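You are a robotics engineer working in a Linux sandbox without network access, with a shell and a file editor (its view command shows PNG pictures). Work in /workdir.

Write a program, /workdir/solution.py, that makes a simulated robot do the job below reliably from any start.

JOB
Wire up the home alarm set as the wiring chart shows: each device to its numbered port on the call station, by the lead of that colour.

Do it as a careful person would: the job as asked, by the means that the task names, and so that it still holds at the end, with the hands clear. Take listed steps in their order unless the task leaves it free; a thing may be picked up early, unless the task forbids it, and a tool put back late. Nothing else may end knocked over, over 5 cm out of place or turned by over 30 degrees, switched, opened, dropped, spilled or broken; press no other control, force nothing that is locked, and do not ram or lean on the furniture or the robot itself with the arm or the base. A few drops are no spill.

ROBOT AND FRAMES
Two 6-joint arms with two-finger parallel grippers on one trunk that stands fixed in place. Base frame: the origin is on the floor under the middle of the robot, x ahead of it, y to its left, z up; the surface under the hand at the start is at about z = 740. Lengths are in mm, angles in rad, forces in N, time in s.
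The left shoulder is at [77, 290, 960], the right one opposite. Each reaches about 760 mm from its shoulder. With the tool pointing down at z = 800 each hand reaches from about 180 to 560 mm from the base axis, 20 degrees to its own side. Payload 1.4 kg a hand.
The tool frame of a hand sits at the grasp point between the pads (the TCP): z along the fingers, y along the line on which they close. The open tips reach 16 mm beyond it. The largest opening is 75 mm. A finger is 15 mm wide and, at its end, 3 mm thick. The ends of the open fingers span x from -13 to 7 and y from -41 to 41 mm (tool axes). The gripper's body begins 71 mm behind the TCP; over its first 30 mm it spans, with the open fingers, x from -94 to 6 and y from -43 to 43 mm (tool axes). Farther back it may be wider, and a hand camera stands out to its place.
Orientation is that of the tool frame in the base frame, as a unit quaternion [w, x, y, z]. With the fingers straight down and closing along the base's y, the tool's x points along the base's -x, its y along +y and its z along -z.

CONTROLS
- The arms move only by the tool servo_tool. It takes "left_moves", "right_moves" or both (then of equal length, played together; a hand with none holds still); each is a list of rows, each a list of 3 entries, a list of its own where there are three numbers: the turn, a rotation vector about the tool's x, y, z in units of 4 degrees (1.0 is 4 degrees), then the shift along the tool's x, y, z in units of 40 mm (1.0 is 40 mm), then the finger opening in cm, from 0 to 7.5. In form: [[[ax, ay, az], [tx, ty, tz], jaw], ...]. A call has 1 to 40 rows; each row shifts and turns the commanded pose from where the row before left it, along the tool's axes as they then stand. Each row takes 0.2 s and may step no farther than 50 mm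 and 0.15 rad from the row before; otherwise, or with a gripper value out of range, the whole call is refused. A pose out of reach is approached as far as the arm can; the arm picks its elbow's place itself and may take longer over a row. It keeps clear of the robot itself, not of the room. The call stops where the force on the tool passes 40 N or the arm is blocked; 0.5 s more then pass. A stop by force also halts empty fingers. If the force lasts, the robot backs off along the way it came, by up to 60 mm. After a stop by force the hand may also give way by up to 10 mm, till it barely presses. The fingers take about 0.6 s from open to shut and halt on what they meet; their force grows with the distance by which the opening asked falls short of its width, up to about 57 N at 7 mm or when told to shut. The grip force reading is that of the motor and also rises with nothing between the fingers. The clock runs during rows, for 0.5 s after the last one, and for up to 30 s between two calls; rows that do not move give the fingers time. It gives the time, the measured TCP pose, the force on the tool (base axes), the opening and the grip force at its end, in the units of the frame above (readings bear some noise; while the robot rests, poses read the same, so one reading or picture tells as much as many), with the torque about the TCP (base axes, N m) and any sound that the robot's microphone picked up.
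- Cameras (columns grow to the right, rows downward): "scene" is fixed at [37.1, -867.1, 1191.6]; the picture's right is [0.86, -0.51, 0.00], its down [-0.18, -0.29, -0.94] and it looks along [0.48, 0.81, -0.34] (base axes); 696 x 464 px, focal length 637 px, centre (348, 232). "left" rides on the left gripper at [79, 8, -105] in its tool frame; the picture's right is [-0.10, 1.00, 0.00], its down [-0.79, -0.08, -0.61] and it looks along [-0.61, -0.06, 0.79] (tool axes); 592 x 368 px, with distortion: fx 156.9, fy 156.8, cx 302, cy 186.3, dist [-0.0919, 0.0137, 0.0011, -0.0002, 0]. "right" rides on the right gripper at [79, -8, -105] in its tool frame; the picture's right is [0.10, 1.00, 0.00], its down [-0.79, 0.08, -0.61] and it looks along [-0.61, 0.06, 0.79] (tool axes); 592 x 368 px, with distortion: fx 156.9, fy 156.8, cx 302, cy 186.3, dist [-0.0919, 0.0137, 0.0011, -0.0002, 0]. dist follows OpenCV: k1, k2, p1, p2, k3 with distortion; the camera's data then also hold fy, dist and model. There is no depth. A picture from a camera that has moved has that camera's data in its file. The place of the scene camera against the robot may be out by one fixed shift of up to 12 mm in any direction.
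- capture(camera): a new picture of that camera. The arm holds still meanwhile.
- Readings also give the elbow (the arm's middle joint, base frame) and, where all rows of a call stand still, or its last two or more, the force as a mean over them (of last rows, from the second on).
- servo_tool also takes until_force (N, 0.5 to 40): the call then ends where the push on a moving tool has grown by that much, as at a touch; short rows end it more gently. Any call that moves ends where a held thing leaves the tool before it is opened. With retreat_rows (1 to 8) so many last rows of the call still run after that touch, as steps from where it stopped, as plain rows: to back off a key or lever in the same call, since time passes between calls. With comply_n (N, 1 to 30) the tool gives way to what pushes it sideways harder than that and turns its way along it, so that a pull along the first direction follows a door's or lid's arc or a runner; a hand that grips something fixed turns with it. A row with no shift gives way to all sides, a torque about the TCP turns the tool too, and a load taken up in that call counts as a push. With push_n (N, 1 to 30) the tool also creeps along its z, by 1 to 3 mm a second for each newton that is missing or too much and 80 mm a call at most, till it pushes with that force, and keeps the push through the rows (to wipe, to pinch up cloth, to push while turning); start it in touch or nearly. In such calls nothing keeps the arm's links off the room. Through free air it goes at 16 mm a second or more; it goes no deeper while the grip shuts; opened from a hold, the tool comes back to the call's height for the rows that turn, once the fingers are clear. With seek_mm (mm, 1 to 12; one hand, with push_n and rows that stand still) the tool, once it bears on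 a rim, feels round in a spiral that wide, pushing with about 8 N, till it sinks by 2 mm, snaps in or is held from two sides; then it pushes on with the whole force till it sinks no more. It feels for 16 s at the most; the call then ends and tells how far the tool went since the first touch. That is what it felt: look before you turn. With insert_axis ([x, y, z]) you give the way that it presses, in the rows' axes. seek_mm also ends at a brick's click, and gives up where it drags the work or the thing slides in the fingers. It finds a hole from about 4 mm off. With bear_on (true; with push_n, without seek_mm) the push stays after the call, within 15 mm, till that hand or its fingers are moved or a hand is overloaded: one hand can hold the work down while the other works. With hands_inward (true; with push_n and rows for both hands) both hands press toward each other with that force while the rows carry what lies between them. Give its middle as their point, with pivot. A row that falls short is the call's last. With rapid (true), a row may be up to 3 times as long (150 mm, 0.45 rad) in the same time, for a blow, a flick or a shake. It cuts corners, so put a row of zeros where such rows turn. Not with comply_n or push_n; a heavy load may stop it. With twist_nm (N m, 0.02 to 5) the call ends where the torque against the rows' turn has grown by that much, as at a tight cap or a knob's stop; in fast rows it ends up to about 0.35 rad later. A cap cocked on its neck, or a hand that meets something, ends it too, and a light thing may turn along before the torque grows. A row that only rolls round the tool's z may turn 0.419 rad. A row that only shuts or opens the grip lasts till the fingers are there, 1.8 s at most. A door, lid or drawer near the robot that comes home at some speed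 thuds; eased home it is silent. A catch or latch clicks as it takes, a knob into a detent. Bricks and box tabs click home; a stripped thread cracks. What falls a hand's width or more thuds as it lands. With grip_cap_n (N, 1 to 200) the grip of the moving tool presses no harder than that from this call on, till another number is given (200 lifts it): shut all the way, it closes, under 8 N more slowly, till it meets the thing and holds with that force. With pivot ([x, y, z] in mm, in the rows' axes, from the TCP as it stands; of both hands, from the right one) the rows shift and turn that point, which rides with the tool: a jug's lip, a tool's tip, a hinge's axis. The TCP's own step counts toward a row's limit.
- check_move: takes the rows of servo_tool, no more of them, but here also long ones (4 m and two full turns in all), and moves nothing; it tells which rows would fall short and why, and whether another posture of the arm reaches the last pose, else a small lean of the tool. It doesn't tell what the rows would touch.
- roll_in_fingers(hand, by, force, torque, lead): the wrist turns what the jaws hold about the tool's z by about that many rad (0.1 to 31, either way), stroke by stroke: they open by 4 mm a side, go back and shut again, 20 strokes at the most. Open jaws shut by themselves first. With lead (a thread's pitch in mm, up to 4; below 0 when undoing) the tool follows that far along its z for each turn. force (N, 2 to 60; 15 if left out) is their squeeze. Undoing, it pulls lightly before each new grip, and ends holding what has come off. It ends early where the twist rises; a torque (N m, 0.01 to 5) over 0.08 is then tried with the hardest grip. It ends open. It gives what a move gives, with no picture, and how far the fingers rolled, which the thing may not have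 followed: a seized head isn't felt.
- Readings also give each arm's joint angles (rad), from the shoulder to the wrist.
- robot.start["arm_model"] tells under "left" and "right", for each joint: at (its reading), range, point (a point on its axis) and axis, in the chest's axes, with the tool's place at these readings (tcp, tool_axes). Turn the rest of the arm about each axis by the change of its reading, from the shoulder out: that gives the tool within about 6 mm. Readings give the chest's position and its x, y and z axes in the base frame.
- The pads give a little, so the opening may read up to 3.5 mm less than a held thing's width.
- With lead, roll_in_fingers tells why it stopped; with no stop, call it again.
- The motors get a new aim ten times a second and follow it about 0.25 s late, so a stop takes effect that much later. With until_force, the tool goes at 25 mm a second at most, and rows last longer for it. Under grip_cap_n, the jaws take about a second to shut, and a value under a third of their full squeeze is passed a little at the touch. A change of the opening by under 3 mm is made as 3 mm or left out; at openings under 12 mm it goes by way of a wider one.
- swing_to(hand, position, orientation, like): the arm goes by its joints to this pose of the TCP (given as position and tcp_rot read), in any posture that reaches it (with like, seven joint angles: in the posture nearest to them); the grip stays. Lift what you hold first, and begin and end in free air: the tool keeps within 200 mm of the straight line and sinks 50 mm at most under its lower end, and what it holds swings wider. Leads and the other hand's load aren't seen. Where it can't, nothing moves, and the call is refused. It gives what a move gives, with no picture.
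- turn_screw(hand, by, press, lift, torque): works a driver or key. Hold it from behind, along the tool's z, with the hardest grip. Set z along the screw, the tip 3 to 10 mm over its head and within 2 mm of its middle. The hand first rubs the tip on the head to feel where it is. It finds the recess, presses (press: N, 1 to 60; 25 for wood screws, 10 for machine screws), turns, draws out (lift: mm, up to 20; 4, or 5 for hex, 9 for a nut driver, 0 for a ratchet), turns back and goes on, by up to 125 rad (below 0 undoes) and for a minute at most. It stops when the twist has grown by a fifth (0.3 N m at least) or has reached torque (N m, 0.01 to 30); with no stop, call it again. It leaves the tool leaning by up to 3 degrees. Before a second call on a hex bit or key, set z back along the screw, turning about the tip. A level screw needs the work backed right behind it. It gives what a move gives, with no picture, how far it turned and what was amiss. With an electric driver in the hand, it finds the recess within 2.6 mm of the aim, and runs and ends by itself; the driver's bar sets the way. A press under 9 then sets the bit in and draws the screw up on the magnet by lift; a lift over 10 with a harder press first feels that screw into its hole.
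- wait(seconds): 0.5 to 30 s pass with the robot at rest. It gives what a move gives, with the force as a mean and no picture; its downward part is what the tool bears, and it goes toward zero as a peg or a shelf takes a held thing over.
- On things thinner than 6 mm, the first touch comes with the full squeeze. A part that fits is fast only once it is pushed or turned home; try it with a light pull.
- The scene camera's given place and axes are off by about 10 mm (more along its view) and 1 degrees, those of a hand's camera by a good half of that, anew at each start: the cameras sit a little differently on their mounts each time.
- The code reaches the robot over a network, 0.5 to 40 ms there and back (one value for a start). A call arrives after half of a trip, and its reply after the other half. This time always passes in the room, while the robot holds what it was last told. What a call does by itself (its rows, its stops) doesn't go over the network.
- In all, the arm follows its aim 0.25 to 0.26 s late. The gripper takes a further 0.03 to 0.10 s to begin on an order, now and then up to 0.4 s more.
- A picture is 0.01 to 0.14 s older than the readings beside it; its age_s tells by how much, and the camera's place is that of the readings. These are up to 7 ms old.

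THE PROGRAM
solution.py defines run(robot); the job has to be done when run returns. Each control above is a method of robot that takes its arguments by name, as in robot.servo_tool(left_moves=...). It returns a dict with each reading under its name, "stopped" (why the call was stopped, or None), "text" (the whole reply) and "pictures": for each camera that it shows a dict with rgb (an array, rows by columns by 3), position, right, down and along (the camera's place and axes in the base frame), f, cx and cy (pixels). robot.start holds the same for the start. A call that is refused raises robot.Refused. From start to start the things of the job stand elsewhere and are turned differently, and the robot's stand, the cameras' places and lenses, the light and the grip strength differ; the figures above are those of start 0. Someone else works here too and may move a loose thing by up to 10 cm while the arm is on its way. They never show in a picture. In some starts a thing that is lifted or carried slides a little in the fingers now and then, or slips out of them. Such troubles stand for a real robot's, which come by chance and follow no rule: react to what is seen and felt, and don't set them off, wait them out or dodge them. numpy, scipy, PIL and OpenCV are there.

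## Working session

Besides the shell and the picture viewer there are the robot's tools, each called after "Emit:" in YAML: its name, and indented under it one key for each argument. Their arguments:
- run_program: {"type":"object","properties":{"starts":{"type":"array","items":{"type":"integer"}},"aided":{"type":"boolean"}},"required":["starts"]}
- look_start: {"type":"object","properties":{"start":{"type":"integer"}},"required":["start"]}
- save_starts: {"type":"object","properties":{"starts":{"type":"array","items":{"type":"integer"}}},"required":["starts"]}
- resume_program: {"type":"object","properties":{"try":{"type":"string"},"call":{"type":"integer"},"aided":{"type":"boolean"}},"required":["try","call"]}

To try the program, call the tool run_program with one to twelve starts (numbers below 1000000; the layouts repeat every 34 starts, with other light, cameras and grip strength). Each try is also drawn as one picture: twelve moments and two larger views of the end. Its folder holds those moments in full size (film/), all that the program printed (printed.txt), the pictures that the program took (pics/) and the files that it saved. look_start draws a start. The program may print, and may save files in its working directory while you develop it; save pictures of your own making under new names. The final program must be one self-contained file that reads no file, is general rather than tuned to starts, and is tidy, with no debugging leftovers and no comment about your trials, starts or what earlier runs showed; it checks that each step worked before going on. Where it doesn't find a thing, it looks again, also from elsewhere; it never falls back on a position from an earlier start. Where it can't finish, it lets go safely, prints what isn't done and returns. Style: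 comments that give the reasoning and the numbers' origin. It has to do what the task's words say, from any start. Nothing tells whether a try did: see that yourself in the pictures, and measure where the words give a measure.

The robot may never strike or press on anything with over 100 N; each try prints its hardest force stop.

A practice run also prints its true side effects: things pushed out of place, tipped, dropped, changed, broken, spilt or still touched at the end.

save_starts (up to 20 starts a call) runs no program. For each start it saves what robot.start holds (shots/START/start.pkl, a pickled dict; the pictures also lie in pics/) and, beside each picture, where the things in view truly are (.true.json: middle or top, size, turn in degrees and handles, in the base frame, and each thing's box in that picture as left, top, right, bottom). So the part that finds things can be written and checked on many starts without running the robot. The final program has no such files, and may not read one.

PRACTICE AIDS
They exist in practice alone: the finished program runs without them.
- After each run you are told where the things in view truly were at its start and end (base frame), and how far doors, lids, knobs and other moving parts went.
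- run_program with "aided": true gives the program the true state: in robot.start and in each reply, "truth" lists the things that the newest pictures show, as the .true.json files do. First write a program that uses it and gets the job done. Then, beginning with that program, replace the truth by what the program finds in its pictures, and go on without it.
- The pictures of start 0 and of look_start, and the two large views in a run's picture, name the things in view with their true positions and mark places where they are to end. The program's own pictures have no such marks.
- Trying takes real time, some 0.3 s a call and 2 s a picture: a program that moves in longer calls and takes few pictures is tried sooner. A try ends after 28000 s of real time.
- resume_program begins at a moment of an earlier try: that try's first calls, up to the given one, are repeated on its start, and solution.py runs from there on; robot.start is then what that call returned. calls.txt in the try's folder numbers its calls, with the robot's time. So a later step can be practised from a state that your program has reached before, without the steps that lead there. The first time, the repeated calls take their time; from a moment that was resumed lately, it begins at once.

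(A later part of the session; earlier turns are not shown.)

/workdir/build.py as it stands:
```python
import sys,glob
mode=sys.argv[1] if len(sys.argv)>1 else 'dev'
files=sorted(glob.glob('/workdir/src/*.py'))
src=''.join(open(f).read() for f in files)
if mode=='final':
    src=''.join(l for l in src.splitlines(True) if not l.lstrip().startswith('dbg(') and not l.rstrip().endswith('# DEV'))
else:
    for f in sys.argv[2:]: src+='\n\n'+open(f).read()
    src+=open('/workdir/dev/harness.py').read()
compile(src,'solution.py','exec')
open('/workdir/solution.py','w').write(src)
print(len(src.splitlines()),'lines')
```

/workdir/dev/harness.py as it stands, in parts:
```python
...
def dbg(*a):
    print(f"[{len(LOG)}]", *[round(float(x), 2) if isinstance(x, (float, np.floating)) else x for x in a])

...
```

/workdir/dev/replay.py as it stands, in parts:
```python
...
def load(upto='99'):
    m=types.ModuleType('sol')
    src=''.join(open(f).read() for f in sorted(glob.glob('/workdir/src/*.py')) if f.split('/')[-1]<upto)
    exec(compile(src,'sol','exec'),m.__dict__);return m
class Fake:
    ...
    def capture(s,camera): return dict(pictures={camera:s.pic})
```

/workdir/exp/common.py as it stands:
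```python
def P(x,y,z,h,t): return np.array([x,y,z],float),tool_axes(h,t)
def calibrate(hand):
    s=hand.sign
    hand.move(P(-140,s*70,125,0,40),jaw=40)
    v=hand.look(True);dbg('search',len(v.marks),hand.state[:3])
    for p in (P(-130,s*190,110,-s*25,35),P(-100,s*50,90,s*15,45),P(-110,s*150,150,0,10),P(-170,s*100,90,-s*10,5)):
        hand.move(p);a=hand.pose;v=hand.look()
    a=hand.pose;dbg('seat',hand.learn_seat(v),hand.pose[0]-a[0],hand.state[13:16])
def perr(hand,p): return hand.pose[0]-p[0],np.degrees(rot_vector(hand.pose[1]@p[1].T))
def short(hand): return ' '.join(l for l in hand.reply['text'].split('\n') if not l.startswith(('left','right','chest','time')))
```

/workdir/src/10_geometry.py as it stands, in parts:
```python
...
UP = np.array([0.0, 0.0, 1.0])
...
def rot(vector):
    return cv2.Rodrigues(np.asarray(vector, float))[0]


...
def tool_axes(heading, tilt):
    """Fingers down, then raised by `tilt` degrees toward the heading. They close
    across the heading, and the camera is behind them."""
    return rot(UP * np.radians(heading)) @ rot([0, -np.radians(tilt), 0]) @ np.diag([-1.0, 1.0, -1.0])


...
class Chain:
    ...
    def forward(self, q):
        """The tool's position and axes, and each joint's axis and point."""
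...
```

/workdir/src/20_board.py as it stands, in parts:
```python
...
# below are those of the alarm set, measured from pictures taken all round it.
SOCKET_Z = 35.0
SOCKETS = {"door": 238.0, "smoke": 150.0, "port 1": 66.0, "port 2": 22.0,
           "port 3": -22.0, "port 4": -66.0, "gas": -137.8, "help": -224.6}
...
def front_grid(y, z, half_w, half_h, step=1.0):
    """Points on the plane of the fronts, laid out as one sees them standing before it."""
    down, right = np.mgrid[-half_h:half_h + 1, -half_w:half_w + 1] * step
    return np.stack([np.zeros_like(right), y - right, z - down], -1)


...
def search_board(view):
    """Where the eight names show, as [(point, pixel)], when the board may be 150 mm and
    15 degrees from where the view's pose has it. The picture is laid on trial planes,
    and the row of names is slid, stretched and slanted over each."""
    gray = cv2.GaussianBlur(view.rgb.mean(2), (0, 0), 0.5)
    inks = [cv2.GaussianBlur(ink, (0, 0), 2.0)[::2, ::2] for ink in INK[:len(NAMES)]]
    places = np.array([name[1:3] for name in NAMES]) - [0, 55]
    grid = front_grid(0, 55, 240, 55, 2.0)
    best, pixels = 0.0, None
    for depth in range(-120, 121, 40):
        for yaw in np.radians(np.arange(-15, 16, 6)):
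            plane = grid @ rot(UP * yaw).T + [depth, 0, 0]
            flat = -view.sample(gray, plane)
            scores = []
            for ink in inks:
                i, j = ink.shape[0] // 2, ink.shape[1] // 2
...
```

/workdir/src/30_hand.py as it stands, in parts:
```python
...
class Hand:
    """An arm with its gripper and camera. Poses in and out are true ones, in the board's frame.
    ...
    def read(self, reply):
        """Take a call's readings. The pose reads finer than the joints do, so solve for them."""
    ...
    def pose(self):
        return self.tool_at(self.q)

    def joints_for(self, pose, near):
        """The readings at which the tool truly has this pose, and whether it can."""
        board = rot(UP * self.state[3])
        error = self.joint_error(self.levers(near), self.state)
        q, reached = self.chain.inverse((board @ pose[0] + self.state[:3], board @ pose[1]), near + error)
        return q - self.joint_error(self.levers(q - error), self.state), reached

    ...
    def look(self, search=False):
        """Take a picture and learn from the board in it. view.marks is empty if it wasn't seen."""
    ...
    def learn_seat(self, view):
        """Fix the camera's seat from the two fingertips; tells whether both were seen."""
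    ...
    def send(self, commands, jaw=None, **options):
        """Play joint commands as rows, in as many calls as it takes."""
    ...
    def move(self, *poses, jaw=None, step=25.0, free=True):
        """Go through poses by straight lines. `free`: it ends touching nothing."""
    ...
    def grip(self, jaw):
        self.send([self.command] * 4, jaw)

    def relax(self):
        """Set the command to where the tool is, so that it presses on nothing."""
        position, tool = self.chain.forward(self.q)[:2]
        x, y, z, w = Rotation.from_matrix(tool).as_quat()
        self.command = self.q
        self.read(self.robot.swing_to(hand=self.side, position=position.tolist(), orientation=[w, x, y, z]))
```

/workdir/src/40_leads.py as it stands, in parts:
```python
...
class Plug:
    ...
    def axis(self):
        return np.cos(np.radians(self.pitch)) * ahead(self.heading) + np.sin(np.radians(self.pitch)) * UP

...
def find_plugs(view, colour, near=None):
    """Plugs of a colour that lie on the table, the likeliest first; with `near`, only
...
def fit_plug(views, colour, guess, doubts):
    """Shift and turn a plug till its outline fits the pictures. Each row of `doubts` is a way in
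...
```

```bash
cd /workdir; python - <<'E'
s=open('src/20_board.py').read()
s=s.replace('SOCKET_Z = 35.0','SOCKET_Z = 34.0')
for a,b in (('53.3','52.3'),('55.3','54.3'),('55.6','54.6'),('55.7','54.7'),('55.5','54.5'),('53.2','52.2'),('52.7','51.7'),('81.6','80.6'),('70.2','69.2')):
    s=s.replace(', '+a+',',', '+b+',')
s=s.replace('- [0, 55]','- [0, 54]').replace('front_grid(0, 55, 240','front_grid(0, 54, 240')
open('src/20_board.py','w').write(s)
E
sed -n 5,18p src/20_board.py
cat > exp/e3.py <<'E'
K=np.array([80,80,80,10,10,10.])
def one(hand,colour,plug,v,socket,T):
    def grasp(plug,z):
        p=plug.at(-13);p[2]=z;return p,tool_axes(plug.heading,T)
    hand.move(grasp(plug,55),jaw=30);w=hand.look()
    plug=fit_plug([v,w],colour,plug,np.diag([4,4,0,10,0]));dbg(plug.middle,plug.heading,len(w.marks),*perr(hand,grasp(plug,55)))
    hand.move(grasp(plug,28),step=10);hand.look()
    hand.move(grasp(plug,16),step=4,free=False);dbg('down',*perr(hand,grasp(plug,16)),hand.force)
    p,Rt=hand.pose;hand.move((p+[0,0,0.8],Rt),free=False);dbg('eased',hand.pose[0]-p,hand.force)
    hand.grip(0);w=hand.look();dbg('width',hand.width,hand.pose[0]-p,hand.force)
    p,Rt=hand.pose;mid=(plug.middle-p)@Rt;ax=plug.axis@Rt;mid[1]=ax[1]=0;ax/=np.linalg.norm(ax)
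    dbg('rel',mid@tool_axes(0,T).T,np.degrees(ax@tool_axes(0,T).T))
    hand.move(grasp(plug,75),step=15)
    Rt=tool_axes(0,np.degrees(np.arctan2(ax[2],-ax[0])))
    def at(gap,y,up=0): return np.array([-28-gap,y,SOCKET_Z+up])-Rt@mid,Rt
    def tip(): return hand.pose[0]+hand.pose[1]@(mid+28*ax)-[0,y,SOCKET_Z]
    y=SOCKETS[socket]
    hand.move(at(35,y,35),at(20,y));w=hand.look();dbg('tip',tip(),*perr(hand,at(20,y)),len(w.marks))
    for gap in (10,3):
        hand.move(at(gap,y),step=4);w=hand.look();dbg('tip',tip(),*perr(hand,at(gap,y)),len(w.marks))
    hand.move(at(-6,y),step=3,free=False);dbg('tip',tip(),hand.force,*perr(hand,at(-6,y)))
    for d,f in ((6,3),(6,6),(8,10),(9,14),(10,18),(11,22),(12,26),(13,30),(14,34)):
        q=hand.joints_for(at(-d,y),hand.q)[0];p,R,A,Pt=hand.chain.forward(q);c=p+R@mid
        qc=q+np.cross(A,c-Pt)@(rot(UP*hand.state[3])@[f,0,0])/1000/K
        ok=hand.send([(hand.command+qc)/2,qc,qc,qc]);dbg(d,f,'mid',hand.pose[0]+hand.pose[1]@mid-[-28,y,SOCKET_Z],hand.reply['left_mean force'],perr(hand,at(-d,y))[1],np.round(1000*(hand.q-q)),hand.width,short(hand))
        if not ok:break
    hand.send([(hand.command+q)/2,q,q]);w=hand.look();dbg('tip',tip(),len(w.marks),hand.force)
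    hand.grip(28);w=hand.look();dbg('open',tip())
    p,Rt=hand.pose
    hand.move((p+[-15,0,40],Rt),step=10)
    hand.move(P(10,y,130,0,0),jaw=75);hand.look()
def run(robot):
    L,R=Hand(robot,'left'),Hand(robot,'right')
    R.move(P(-210,-380,230,0,10))
    calibrate(L);hand=L
    for socket in ('smoke','port 1'):
        hand.move(P(-110,260,110,-10,5),jaw=75);v=hand.look()
        plugs=find_plugs(v,'red');dbg([(p.middle,round(p.heading),round(p.score,2)) for p in plugs])
        plug=min(plugs[:2],key=lambda p:p.middle[1]) if socket=='smoke' else plugs[0]
        one(hand,'red',plug,v,socket,42)
    robot.capture(camera='scene')
E
sed -i "s/r\['text'\].split('\\\\ntime')\[0\]\[:300\].replace('\\\\n', ' ')/' '.join(l for l in r['text'].split('\\\\n') if not l.startswith(('left', 'right', 'chest', 'time', 'stopped')))/" dev/harness.py; grep -n "dbg('  !'" dev/harness.py
python build.py dev exp/common.py exp/e3.py
```

```text
# The board's frame: the origin is on the table below the middle of the call
# station's front, x points into the sockets, y to the left and z up. The sizes
# below are those of the alarm set, measured from pictures taken all round it.
SOCKET_Z = 34.0
SOCKETS = {"door": 238.0, "smoke": 150.0, "port 1": 66.0, "port 2": 22.0,
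           "port 3": -22.0, "port 4": -66.0, "gas": -137.8, "help": -224.6}

# Marks on the fronts, which lie in one plane: text ("" for a dot), y, z, width, height.
NAMES = [("DOOR", 238.3, 52.3, 40.5, 9.7), ("SMOKE", 150.9, 52.3, 59.3, 11.6),
         ("1", 66.6, 54.3, 5.1, 17.1), ("2", 22.2, 54.6, 9.1, 17.4),
         ("3", -21.4, 54.7, 8.9, 17.3), ("4", -65.3, 54.5, 10.9, 20.2),
         ("GAS", -137.2, 52.2, 34.9, 11.8), ("HELP", -224.5, 51.7, 44.6, 11.2)]
LAMPS = [("", 238.2, 80.6, 8.6, 8.6), ("", -137.9, 69.2, 8.6, 8.6)]
MARKS = NAMES + LAMPS + [("", y, SOCKET_Z, 4.8, 4.8) for y in SOCKETS.values()]
23:                dbg('  !', name, r.get('stopped'), '|', ' '.join(l for l in r['text'].split('\n') if not l.startswith(('left', 'right', 'chest', 'time', 'stopped'))))
682 lines
```

Emit:
run_program:
  starts: [6]
  aided: true

```text
start 6: the program ran to its end; ended at 79 s after 69 calls; force stops 0; side effects: none; picture: runs/010_start6/film.png
truly, at the start (base frame, mm): green lead middle [478.0, 435.0, 743.0]; green plug middle [585.0, 455.0, 746.0], turned -94.0 degrees; green plug middle [582.0, 403.0, 746.0], turned -94.0 degrees; red lead middle [299.0, 335.0, 742.0]; red plug middle [408.0, 346.0, 746.0], turned -98.0 degrees; red plug middle [401.0, 295.0, 746.0], turned -98.0 degrees; yellow lead middle [254.0, -273.0, 738.0]; yellow plug middle [360.0, -249.0, 746.0], turned -91.0 degrees; yellow plug middle [359.0, -301.0, 746.0], turned -91.0 degrees; blue lead middle [516.0, -317.0, 743.0]; blue plug middle [624.0, -340.0, 746.0], turned -120.0 degrees; blue plug middle [598.0, -385.0, 746.0], turned -120.0 degrees
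truly, at the end (base frame, mm): green lead middle [478.0, 435.0, 743.0]; green plug middle [585.0, 455.0, 746.0], turned -94.0 degrees; green plug middle [582.0, 403.0, 746.0], turned -94.0 degrees; red lead middle [360.0, 109.0, 757.0]; red plug middle [457.0, 67.0, 773.0], turned -91.0 degrees; red plug middle [456.0, 150.0, 773.0], turned -89.0 degrees; yellow lead middle [254.0, -273.0, 738.0]; yellow plug middle [360.0, -249.0, 746.0], turned -91.0 degrees; yellow plug middle [359.0, -301.0, 746.0], turned -91.0 degrees; blue lead middle [516.0, -317.0, 743.0]; blue plug middle [624.0, -340.0, 746.0], turned -120.0 degrees; blue plug middle [598.0, -385.0, 746.0], turned -120.0 degrees; medicine cup middle [370.0, -540.0, 760.0], turned -90.0 degrees; wiring chart middle [726.0, -27.0, 873.0], turned -87.0 degrees; mist baffle middle [475.0, -530.0, 754.0], turned -90.0 degrees; air filter middle [395.0, -640.0, 754.0], turned -90.0 degrees
 6. ] 47.55 3 [ 1.3 -1.5 -1.5] [-0.4 -0.8 -0.2]
[48] down [-2.  -0.6  1.8] [ 0.8  0.5 -0.1] [-3.4 -1.1  9.2]
[49] eased [-0.  -0.3  1.1] [ 0.7 -0.7  0.5]
[51] width 10.3 [-0.3  0.4  1. ] [ 0.9 -0.1  0. ]
[51] rel [ 14.6   0.  -12.8] [57.3  0.  -0.2]
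[54] tip [-18.6   0.    0.8] [ 1.3 -0.1  0.6] [ 0.5 -0.2  0. ] 14
[56] tip [-7.3 -2.2  3.5] [ 2.6 -2.2  3.1] [-0.3 -0.6  0.1] 14
[58] tip [-0.5 -2.1  2.8] [ 2.4 -1.9  2.5] [-0.4 -0.4 -0.2] 14
[59] tip [ 2.9 -0.2 -0.8] [-7.9  2.9  2.3] [-2.9  0.1 -0.3] [ 0.4  0.7 -0.5]
[60] 6 3 mid [4.1 0.  0.5] [-3.32, -0.1, 0.28] [ 0.2  0.4 -0.1] [ 2. -4. -3. 15. -2.  0.] 10.3 stops so far: 1
[61] 6 6 mid [ 5.3 -0.   1.3] [-5.96, -0.38, -0.87] [ 0.1  0.2 -0.1] [ 0. -4. -2. 11. -2.  0.] 10.3 stops so far: 1
[62] 8 10 mid [ 7.7 -0.   1.8] [-9.69, -0.08, -1.5] [-0.1 -0.2  0.1] [ 1. -6.  3.  1.  2.  3.] 10.3 stops so far: 1
[63] 9 14 mid [11.5  0.3  3.1] [-12.64, -0.22, -2.43] [-0.6 -0.7  0.6] [ -3.  -7.   4. -11.   2.   7.] 10.4 stops so far: 1
[64]   ! servo_tool stopped in row 4 (left hand): the arm was blocked; the commanded pose is now the measured one | stops so far: 2
[64] 10 18 mid [9.2 0.3 1.4] [-16.62, 0.21, -2.35] [-0.4 -0.4  0.2] [  1.  -8.  13. -13.   2.   4.] 10.4 stops so far: 2 stopped in row 4 (left hand): the arm was blocked; the commanded pose is now the measured one
[66] tip [8.4 0.2 0.7] 14 [-2.6  1.4  1.2]
[68] open [8.6 0.2 0.8]
Traceback (most recent call last):
  File "solution.py", line 677, in run
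    _run(Proxy(robot))
    ~~~~^^^^^^^^^^^^^^
  File "solution.py", line 645, in run
    one(hand,'red',plug,v,socket,42)
    ~~~^^^^^^^^^^^^^^^^^^^^^^^^^^^^^
  File "solution.py", line 636, in one
    hand.move(P(10,y,130,0,0),jaw=75);hand.look()
    ~~~~~~~~~^^^^^^^^^^^^^^^^^^^^^^^^
  File "solution.py", line 424, in move
    raise Trouble(f"the {self.side} hand cannot reach {np.round(target[0])}")
<run_path>.Trouble: the left hand cannot reach [ 10.  66. 130.]
Traceback (most recent call last):
  File "solution.py", line 677, in run
    _run(Proxy(robot))
    ~~~~^^^^^^^^^^^^^^
  File "solution.py", line 645, in run
    one(hand,'red',plug,v,socket,42)
    ~~~^^^^^^^^^^^^^^^^^^^^^^^^^^^^^
  File "solution.py", line 636, in one
    hand.move(P(10,y,130,0,0),jaw=75);hand.look()
    ~~~~~~~~~^^^^^^^^^^^^^^^^^^^^^^^^
  File "solution.py", line 424, in move
    raise Trouble(f"the {self.side} hand cannot reach {np.round(target[0])}")
<run_path>.Trouble: the left hand cannot reach [ 10.  66. 130.]

calls 69 cpu 4
```

```bash
cd /workdir; cat runs/010_start6/printed.txt
```

```text
[3] search 18 [492.8  11.6 739.8]
[11] seat True [ 0.4 -0.1  1.6] [ 6.5  1.5 -5.4]
[13] [(array([-69.1, 347.1,   6. ]), -8, np.float32(0.86)), (array([-76.5, 295.6,   6. ]), -8, np.float32(0.86))]
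[15] [-76.5 295.6   6. ] -7.82 10 [-6.3 -0.8 -5.7] [-0.   1.4 -0.3]
[18] down [-2.2 -0.4  1.5] [ 0.1  0.5 -0. ] [-7.9  0.9 10.5]
[19] eased [ 0.6 -0.1  1.4] [-1.7  0.5 -3.9]
[21] width 10.3 [1.7 1.6 1.2] [-1.2  0.3  0.2]
[21] rel [ 13.7   0.  -12.6] [57.3  0.   0.4]
[24] tip [-25.5  -3.1  -2.8] [-5.3 -2.  -2.3] [ 0.5  0.7 -1.7] 16
[26] tip [-10.1   0.5   1.3] [-0.2  0.5  1.2] [-0.3 -0.1  0.1] 16
[28] tip [-3.5  0.1 -0.5] [-0.5  0.2 -0.5] [ 0.1  0.  -0.1] 16
[29] tip [-0.9 -0.4 -2.2] [-8.5  1.3  4.9] [-6.6 -0.2 -1.2] [ 0.6  1.3 -0.5]
[30] 6 3 mid [-0.2 -0.3 -0.9] [-5.6, -0.45, 2.71] [ 0.5  1.2 -0.3] [ 7. -8. -0. 32.  1.  3.] 10.3 
[31] 6 6 mid [ 1.1 -0.3  0.1] [-7.46, 0.34, 2.61] [ 0.4  1.  -0.2] [ 6. -9. -0. 29.  0.  3.] 10.3 
[32] 8 10 mid [ 5.3 -0.1  2.2] [-9.43, -0.74, -0.98] [0.  0.1 0.2] [  4. -13.   6.  11.   4.   6.] 10.3 
[33] 9 14 mid [ 8.8 -0.2  4.1] [-15.08, 0.4, -1.01] [-0.3 -0.6  0.4] [  2. -15.   9.  -3.   6.   9.] 10.3 
[34]   ! servo_tool stopped in row 4 (left hand): the arm was blocked; the commanded pose is now the measured one | stops so far: 1
[34] 10 18 mid [6.1 0.5 2.6] [-20.01, -0.46, 0.25] [-0.  0.  0.] [  3. -18.  15.   5.   2.   4.] 10.3 stops so far: 1 stopped in row 4 (left hand): the arm was blocked; the commanded pose is now the measured one
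[36] tip [5.1 0.  1.3] 16 [-4.5  1.5  2.5]
[38] open [ 5.7 -0.1  1.6]
[43] [(array([-68.3, 338.7,   6. ]), 47, np.float32(0.99))]
[45] [-68.  339.2   6. ] 47.55 3 [ 1.3 -1.5 -1.5] [-0.4 -0.8 -0.2]
[48] down [-2.  -0.6  1.8] [ 0.8  0.5 -0.1] [-3.4 -1.1  9.2]
[49] eased [-0.  -0.3  1.1] [ 0.7 -0.7  0.5]
[51] width 10.3 [-0.3  0.4  1. ] [ 0.9 -0.1  0. ]
[51] rel [ 14.6   0.  -12.8] [57.3  0.  -0.2]
[54] tip [-18.6   0.    0.8] [ 1.3 -0.1  0.6] [ 0.5 -0.2  0. ] 14
[56] tip [-7.3 -2.2  3.5] [ 2.6 -2.2  3.1] [-0.3 -0.6  0.1] 14
[58] tip [-0.5 -2.1  2.8] [ 2.4 -1.9  2.5] [-0.4 -0.4 -0.2] 14
[59] tip [ 2.9 -0.2 -0.8] [-7.9  2.9  2.3] [-2.9  0.1 -0.3] [ 0.4  0.7 -0.5]
[60] 6 3 mid [4.1 0.  0.5] [-3.32, -0.1, 0.28] [ 0.2  0.4 -0.1] [ 2. -4. -3. 15. -2.  0.] 10.3 stops so far: 1
[61] 6 6 mid [ 5.3 -0.   1.3] [-5.96, -0.38, -0.87] [ 0.1  0.2 -0.1] [ 0. -4. -2. 11. -2.  0.] 10.3 stops so far: 1
[62] 8 10 mid [ 7.7 -0.   1.8] [-9.69, -0.08, -1.5] [-0.1 -0.2  0.1] [ 1. -6.  3.  1.  2.  3.] 10.3 stops so far: 1
[63] 9 14 mid [11.5  0.3  3.1] [-12.64, -0.22, -2.43] [-0.6 -0.7  0.6] [ -3.  -7.   4. -11.   2.   7.] 10.4 stops so far: 1
[64]   ! servo_tool stopped in row 4 (left hand): the arm was blocked; the commanded pose is now the measured one | stops so far: 2
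[64] 10 18 mid [9.2 0.3 1.4] [-16.62, 0.21, -2.35] [-0.4 -0.4  0.2] [  1.  -8.  13. -13.   2.   4.] 10.4 stops so far: 2 stopped in row 4 (left hand): the arm was blocked; the commanded pose is now the measured one
[66] tip [8.4 0.2 0.7] 14 [-2.6  1.4  1.2]
[68] open [8.6 0.2 0.8]
Traceback (most recent call last):
  File "solution.py", line 677, in run
    _run(Proxy(robot))
    ~~~~^^^^^^^^^^^^^^
  File "solution.py", line 645, in run
    one(hand,'red',plug,v,socket,42)
    ~~~^^^^^^^^^^^^^^^^^^^^^^^^^^^^^
  File "solution.py", line 636, in one
    hand.move(P(10,y,130,0,0),jaw=75);hand.look()
    ~~~~~~~~~^^^^^^^^^^^^^^^^^^^^^^^^
  File "solution.py", line 424, in move
    raise Trouble(f"the {self.side} hand cannot reach {np.round(target[0])}")
<run_path>.Trouble: the left hand cannot reach [ 10.  66. 130.]
Traceback (most recent call last):
  File "solution.py", line 677, in run
    _run(Proxy(robot))
    ~~~~^^^^^^^^^^^^^^
  File "solution.py", line 645, in run
    one(hand,'red',plug,v,socket,42)
    ~~~^^^^^^^^^^^^^^^^^^^^^^^^^^^^^
  File "solution.py", line 636, in one
    hand.move(P(10,y,130,0,0),jaw=75);hand.look()
    ~~~~~~~~~^^^^^^^^^^^^^^^^^^^^^^^^
  File "solution.py", line 424, in move
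    raise Trouble(f"the {self.side} hand cannot reach {np.round(target[0])}")
<run_path>.Trouble: the left hand cannot reach [ 10.  66. 130.]

calls 69 cpu 4
```

```bash
cd /workdir; python - <<'E'
s=open('exp/e3.py').read()
a=s.index("    for d,f in");b=s.index("    hand.send([(hand.command+q)/2,q,q])")
s=s[:a]+'''    def loaded(d,f):
        q=hand.joints_for(at(-d,y),hand.q)[0];p,R,A,Pt=hand.chain.forward(q);c=p+R@mid
        return q,q+np.cross(A,c-Pt)@(rot(UP*hand.state[3])@[f,0,0])/1000/K
    def rep(*a): dbg(*a,'mid',hand.pose[0]+hand.pose[1]@mid-[-28,y,SOCKET_Z],hand.reply['left_force'],hand.reply.get('left_mean force'),perr(hand,at(0,y))[1],hand.width,short(hand),[l for l in hand.reply['text'].split('\\n') if 'went' in l])
    def tr():
        c=hand.robot.capture(camera='left');dbg([(t['centre'],t['tilt']) for t in c['truth'] if t['name']=='red plug'])
    rep();tr()
    for d,f in ((6,4),(6,7),(8,10),(9,13)):
        q,qc=loaded(d,f);hand.send([(hand.command+qc)/2,qc,qc,qc]);rep(d,f);tr()
    for f0,f1 in ((13,22),(22,30)):
        L=[loaded(9+(f-13)*0.2,f)[1] for f in np.linspace(f0,f1,5)[1:]]
        hand.send(L+L[-1:]*8,push_n=f1,bear_on=True,insert_axis=(np.array([1,0,0.])@hand.chain.forward(L[-1])[1]).tolist());rep(f1);tr()
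    hand.relax();rep('relaxed');tr()
    p,R=hand.pose
    for f in (-3,-6,-9):
        q,qc=loaded(6,f);hand.send([(hand.command+qc)/2,qc,qc,qc]);rep(6,f);tr()
    return
'''+s[b:]
s=s.replace("('smoke','port 1')","('smoke',)")
open('exp/e4.py','w').write(s)
E
python build.py dev exp/common.py exp/e4.py
```

```text
694 lines
```

Emit:
run_program:
  starts: [6]
  aided: true

```text
start 6: the program ran to its end; ended at 48 s after 51 calls; force stops 1, the hardest at 40 N; side effects: alarm red lead b is still touched; picture: runs/011_start6/film.png
truly, at the start (base frame, mm): green lead middle [478.0, 435.0, 743.0]; green plug middle [585.0, 455.0, 746.0], turned -94.0 degrees; green plug middle [582.0, 403.0, 746.0], turned -94.0 degrees; red lead middle [299.0, 335.0, 742.0]; red plug middle [408.0, 346.0, 746.0], turned -98.0 degrees; red plug middle [401.0, 295.0, 746.0], turned -98.0 degrees; yellow lead middle [254.0, -273.0, 738.0]; yellow plug middle [360.0, -249.0, 746.0], turned -91.0 degrees; yellow plug middle [359.0, -301.0, 746.0], turned -91.0 degrees; blue lead middle [516.0, -317.0, 743.0]; blue plug middle [624.0, -340.0, 746.0], turned -120.0 degrees; blue plug middle [598.0, -385.0, 746.0], turned -120.0 degrees
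truly, at the end (base frame, mm): green lead middle [478.0, 435.0, 743.0]; green plug middle [585.0, 455.0, 746.0], turned -94.0 degrees; green plug middle [582.0, 403.0, 746.0], turned -94.0 degrees; red lead middle [348.0, 214.0, 750.0]; red plug middle [409.0, 341.0, 746.0], turned -42.0 degrees; red plug middle [462.0, 150.0, 774.0], turned -90.0 degrees; yellow lead middle [254.0, -273.0, 738.0]; yellow plug middle [360.0, -249.0, 746.0], turned -91.0 degrees; yellow plug middle [359.0, -301.0, 746.0], turned -91.0 degrees; blue lead middle [516.0, -317.0, 743.0]; blue plug middle [624.0, -340.0, 746.0], turned -120.0 degrees; blue plug middle [598.0, -385.0, 746.0], turned -120.0 degrees; medicine cup middle [370.0, -540.0, 760.0], turned -90.0 degrees; mist baffle middle [475.0, -530.0, 754.0], turned -90.0 degrees; wiring chart middle [726.0, -27.0, 873.0], turned -87.0 degrees; air filter middle [395.0, -640.0, 754.0], turned -90.0 degrees
1  2.4] [ 2.3 -1.3  1.8] [-0.1 -0.7  0.2] 16
[28] tip [-3.8  1.4  0.1] [-0.7  1.4  0.1] [0.1 0.  0. ] 16
[29] tip [ 1.2 -0.1 -1.2] [-8.9  1.   5. ] [-4.6  0.2 -0.4] [ 0.5  1.1 -0.6]
[29] mid [ 1.2  0.2 -0.7] [-8.9, 1.0, 5.0] None [ 0.5  1.1 -0.6] 10.4  []
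[30] [([408.0, 342.0, 746.0], 90), ([451.0, 150.0, 774.0], 90)]
[31] 6 4 mid [2.9 0.2 0.8] [-4.3, 0.0, -1.2] [-5.12, -0.15, 0.2] [ 0.2  0.6 -0.3] 10.4  []
[32] [([408.0, 342.0, 746.0], 90), ([452.0, 150.0, 774.0], 90)]
[33] 6 7 mid [3.9 0.1 1.3] [-6.0, -0.7, -0.5] [-6.1, 0.01, -0.64] [ 0.2  0.5 -0.2] 10.4  []
[34] [([408.0, 342.0, 746.0], 90), ([452.0, 150.0, 774.0], 90)]
[35] 8 10 mid [ 6.1 -0.1  2.3] [-9.7, 0.7, -0.6] [-9.25, 0.64, -1.27] [-0.1  0.1 -0. ] 10.4  []
[36] [([408.0, 342.0, 746.0], 90), ([454.0, 150.0, 775.0], 89)]
[37] 9 13 mid [ 9.5 -0.4  4.2] [-14.2, 0.3, -0.3] [-13.61, 0.97, -0.93] [-0.4 -0.7  0.2] 10.4  []
[38] [([408.0, 342.0, 746.0], 90), ([456.0, 150.0, 776.0], 86)]
[39]   ! servo_tool None | heard: snap
[39] 22 mid [19.1 -0.6  3.8] [-31.1, 2.7, 3.0] [-30.44, 2.72, 2.91] [-0.6 -1.2  0.9] 10.4 heard: snap []
[40] [([408.0, 341.0, 746.0], 90), ([463.0, 150.0, 774.0], 89)]
[41]   ! servo_tool stopped in row 5 (left hand): the force on the tool passed its limit at 40 N (the readings are from after the stop); the commanded pose is now the measured one | stops so far: 1, the hardest at 40 N
[41] 30 mid [15.8  0.4  2.2] [-1.1, -1.2, 0.4] None [-0.  -0.3  0.5] 10.4 stops so far: 1, the hardest at 40 N stopped in row 5 (left hand): the force on the tool passed its limit at 40 N (the readings are from after the stop); the commanded pose is now the measured one []
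[42] [([408.0, 341.0, 746.0], 90), ([463.0, 150.0, 774.0], 90)]
[43] relaxed mid [13.4  0.1  0.4] [-0.4, -0.9, -0.4] None [0.2 0.1 0.3] 10.4 stops so far: 1, the hardest at 40 N []
[44] [([408.0, 341.0, 746.0], 90), ([463.0, 150.0, 774.0], 90)]
[45] 6 -3 mid [11.5 -1.8 -0.5] [6.5, -2.0, 0.2] [5.96, -1.32, 0.38] [-0.2 -0.5 -0.2] 10.4 stops so far: 1, the hardest at 40 N []
[46] [([408.0, 341.0, 746.0], 90), ([463.0, 150.0, 774.0], 90)]
[47] 6 -6 mid [10.2 -1.8 -1.4] [9.2, -1.2, -1.3] [9.5, -0.68, -0.62] [-0.3 -0.3 -0.4] 10.4 stops so far: 1, the hardest at 40 N []
[48] [([409.0, 341.0, 746.0], 90), ([463.0, 150.0, 774.0], 91)]
[49] 6 -9 mid [ 8.  -1.4 -2.4] [11.0, 0.2, -0.8] [11.54, -0.81, -0.97] [-0.1 -0.1 -0.4] 10.4 stops so far: 1, the hardest at 40 N []
[50] [([409.0, 341.0, 746.0], 90), ([462.0, 150.0, 774.0], 91)]
calls 51 cpu 3
```

```bash
cd /workdir; cat dev/lay.py; ls view; python - <<'E'
import pickle
D=pickle.load(open('runs/011_start6/log.pkl','rb'))
print({k:v for k,v in D['log'][38]['r'].items() if not k.startswith(('left','right','truth','text'))})
E
```

```text
import sys;sys.path.insert(0,'dev')
from geo import *
s=pickle.load(open('shots/0/start.pkl','rb'))
K={h:Kin(s,h) for h in('left','right')}
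def reach(h,p,R):
    k=K[h];q=k.ik(p,R,[0.2,.5,1.7,.3,1.57,0]);P,Q=k.fk(q)
    return np.linalg.norm(P-p)<1 and (q>k.rng[:,0]).all() and (q<k.rng[:,1]).all(),q
for i in range(34):
    T={}
    for j in (i,i+34):
      if j<40:
        for c in ['scene','left','right']:
            for t in json.load(open(f'shots/{j}/pics/000_{c}.true.json'))['things']: T[(t['name'],tuple(t['centre']))]=t
    o=[]
    for (n,c),t in sorted(T.items()):
        if n in('medicine cup','wiring chart','chestnut bar','mist baffle'):o.append(f"{n[:3]}{c[0]:.0f},{c[1]:.0f},{t['yaw']:.0f}")
        if n in('green plug','blue plug'):
            h='left' if c[1]>0 else 'right'
            ok=[th for th in range(0,50,5) if reach(h,np.array(c)+[0,0,8],ori(t['yaw']+90,th))[0]]
            o.append(f"{n[0]}:{min(ok) if ok else None}")
    print(i,*o)
for x in (400,480,560):
  for y in (300,200,100,0,-50,-100,-200):
    print(x,y,reach('left',np.array([x,y,775.]),ori(0,30)))
print(K['left'].pt,K['left'].p0)
m.png
m0.png
m1.png
{'stopped': None, 'time': 41.9, 'chest position': [-0.5, 0.1, 960.0], 'chest axes': [[1.0, 0.0, 0.0006], [0.0, 1.0, 0.0], [-0.0006, 0.0, 1.0]], 'heard': 'snap', 'pictures': {}}
```

```bash
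cd /workdir; cat > exp/e5.py <<'E'
def run(robot):
    L,R=Hand(robot,'left'),Hand(robot,'right')
    R.move(P(-210,-380,230,0,10))
    for hand in (L,R):
        s=hand.sign;o=[]
        hand.move(P(-140,s*70,125,0,40),jaw=40,step=40)
        v=hand.look(True);o.append(len(v.marks))
        if not v.marks: print('NOT FOUND');continue
        for k,p in enumerate((P(-100,s*50,95,s*15,45),P(-130,s*190,110,-s*25,35),P(-170,s*100,90,-s*10,5),P(-110,s*280,130,0,0),P(-60,s*430,170,-s*30,10),P(10,s*380,170,0,15))):
            try: hand.move(p,step=40,jaw=40 if k<3 else 75)
            except Trouble as e: print(e);continue
            v=hand.look();o.append(len(v.marks))
            if k==2:o.append(hand.learn_seat(v))
        print(*o,hand.state[:3],np.degrees(hand.state[3]).round(1))
        hand.move(P(-210,s*380-hand.state[1],230,0,10),step=45)
E
python build.py dev exp/common.py exp/e5.py
```

```text
656 lines
```

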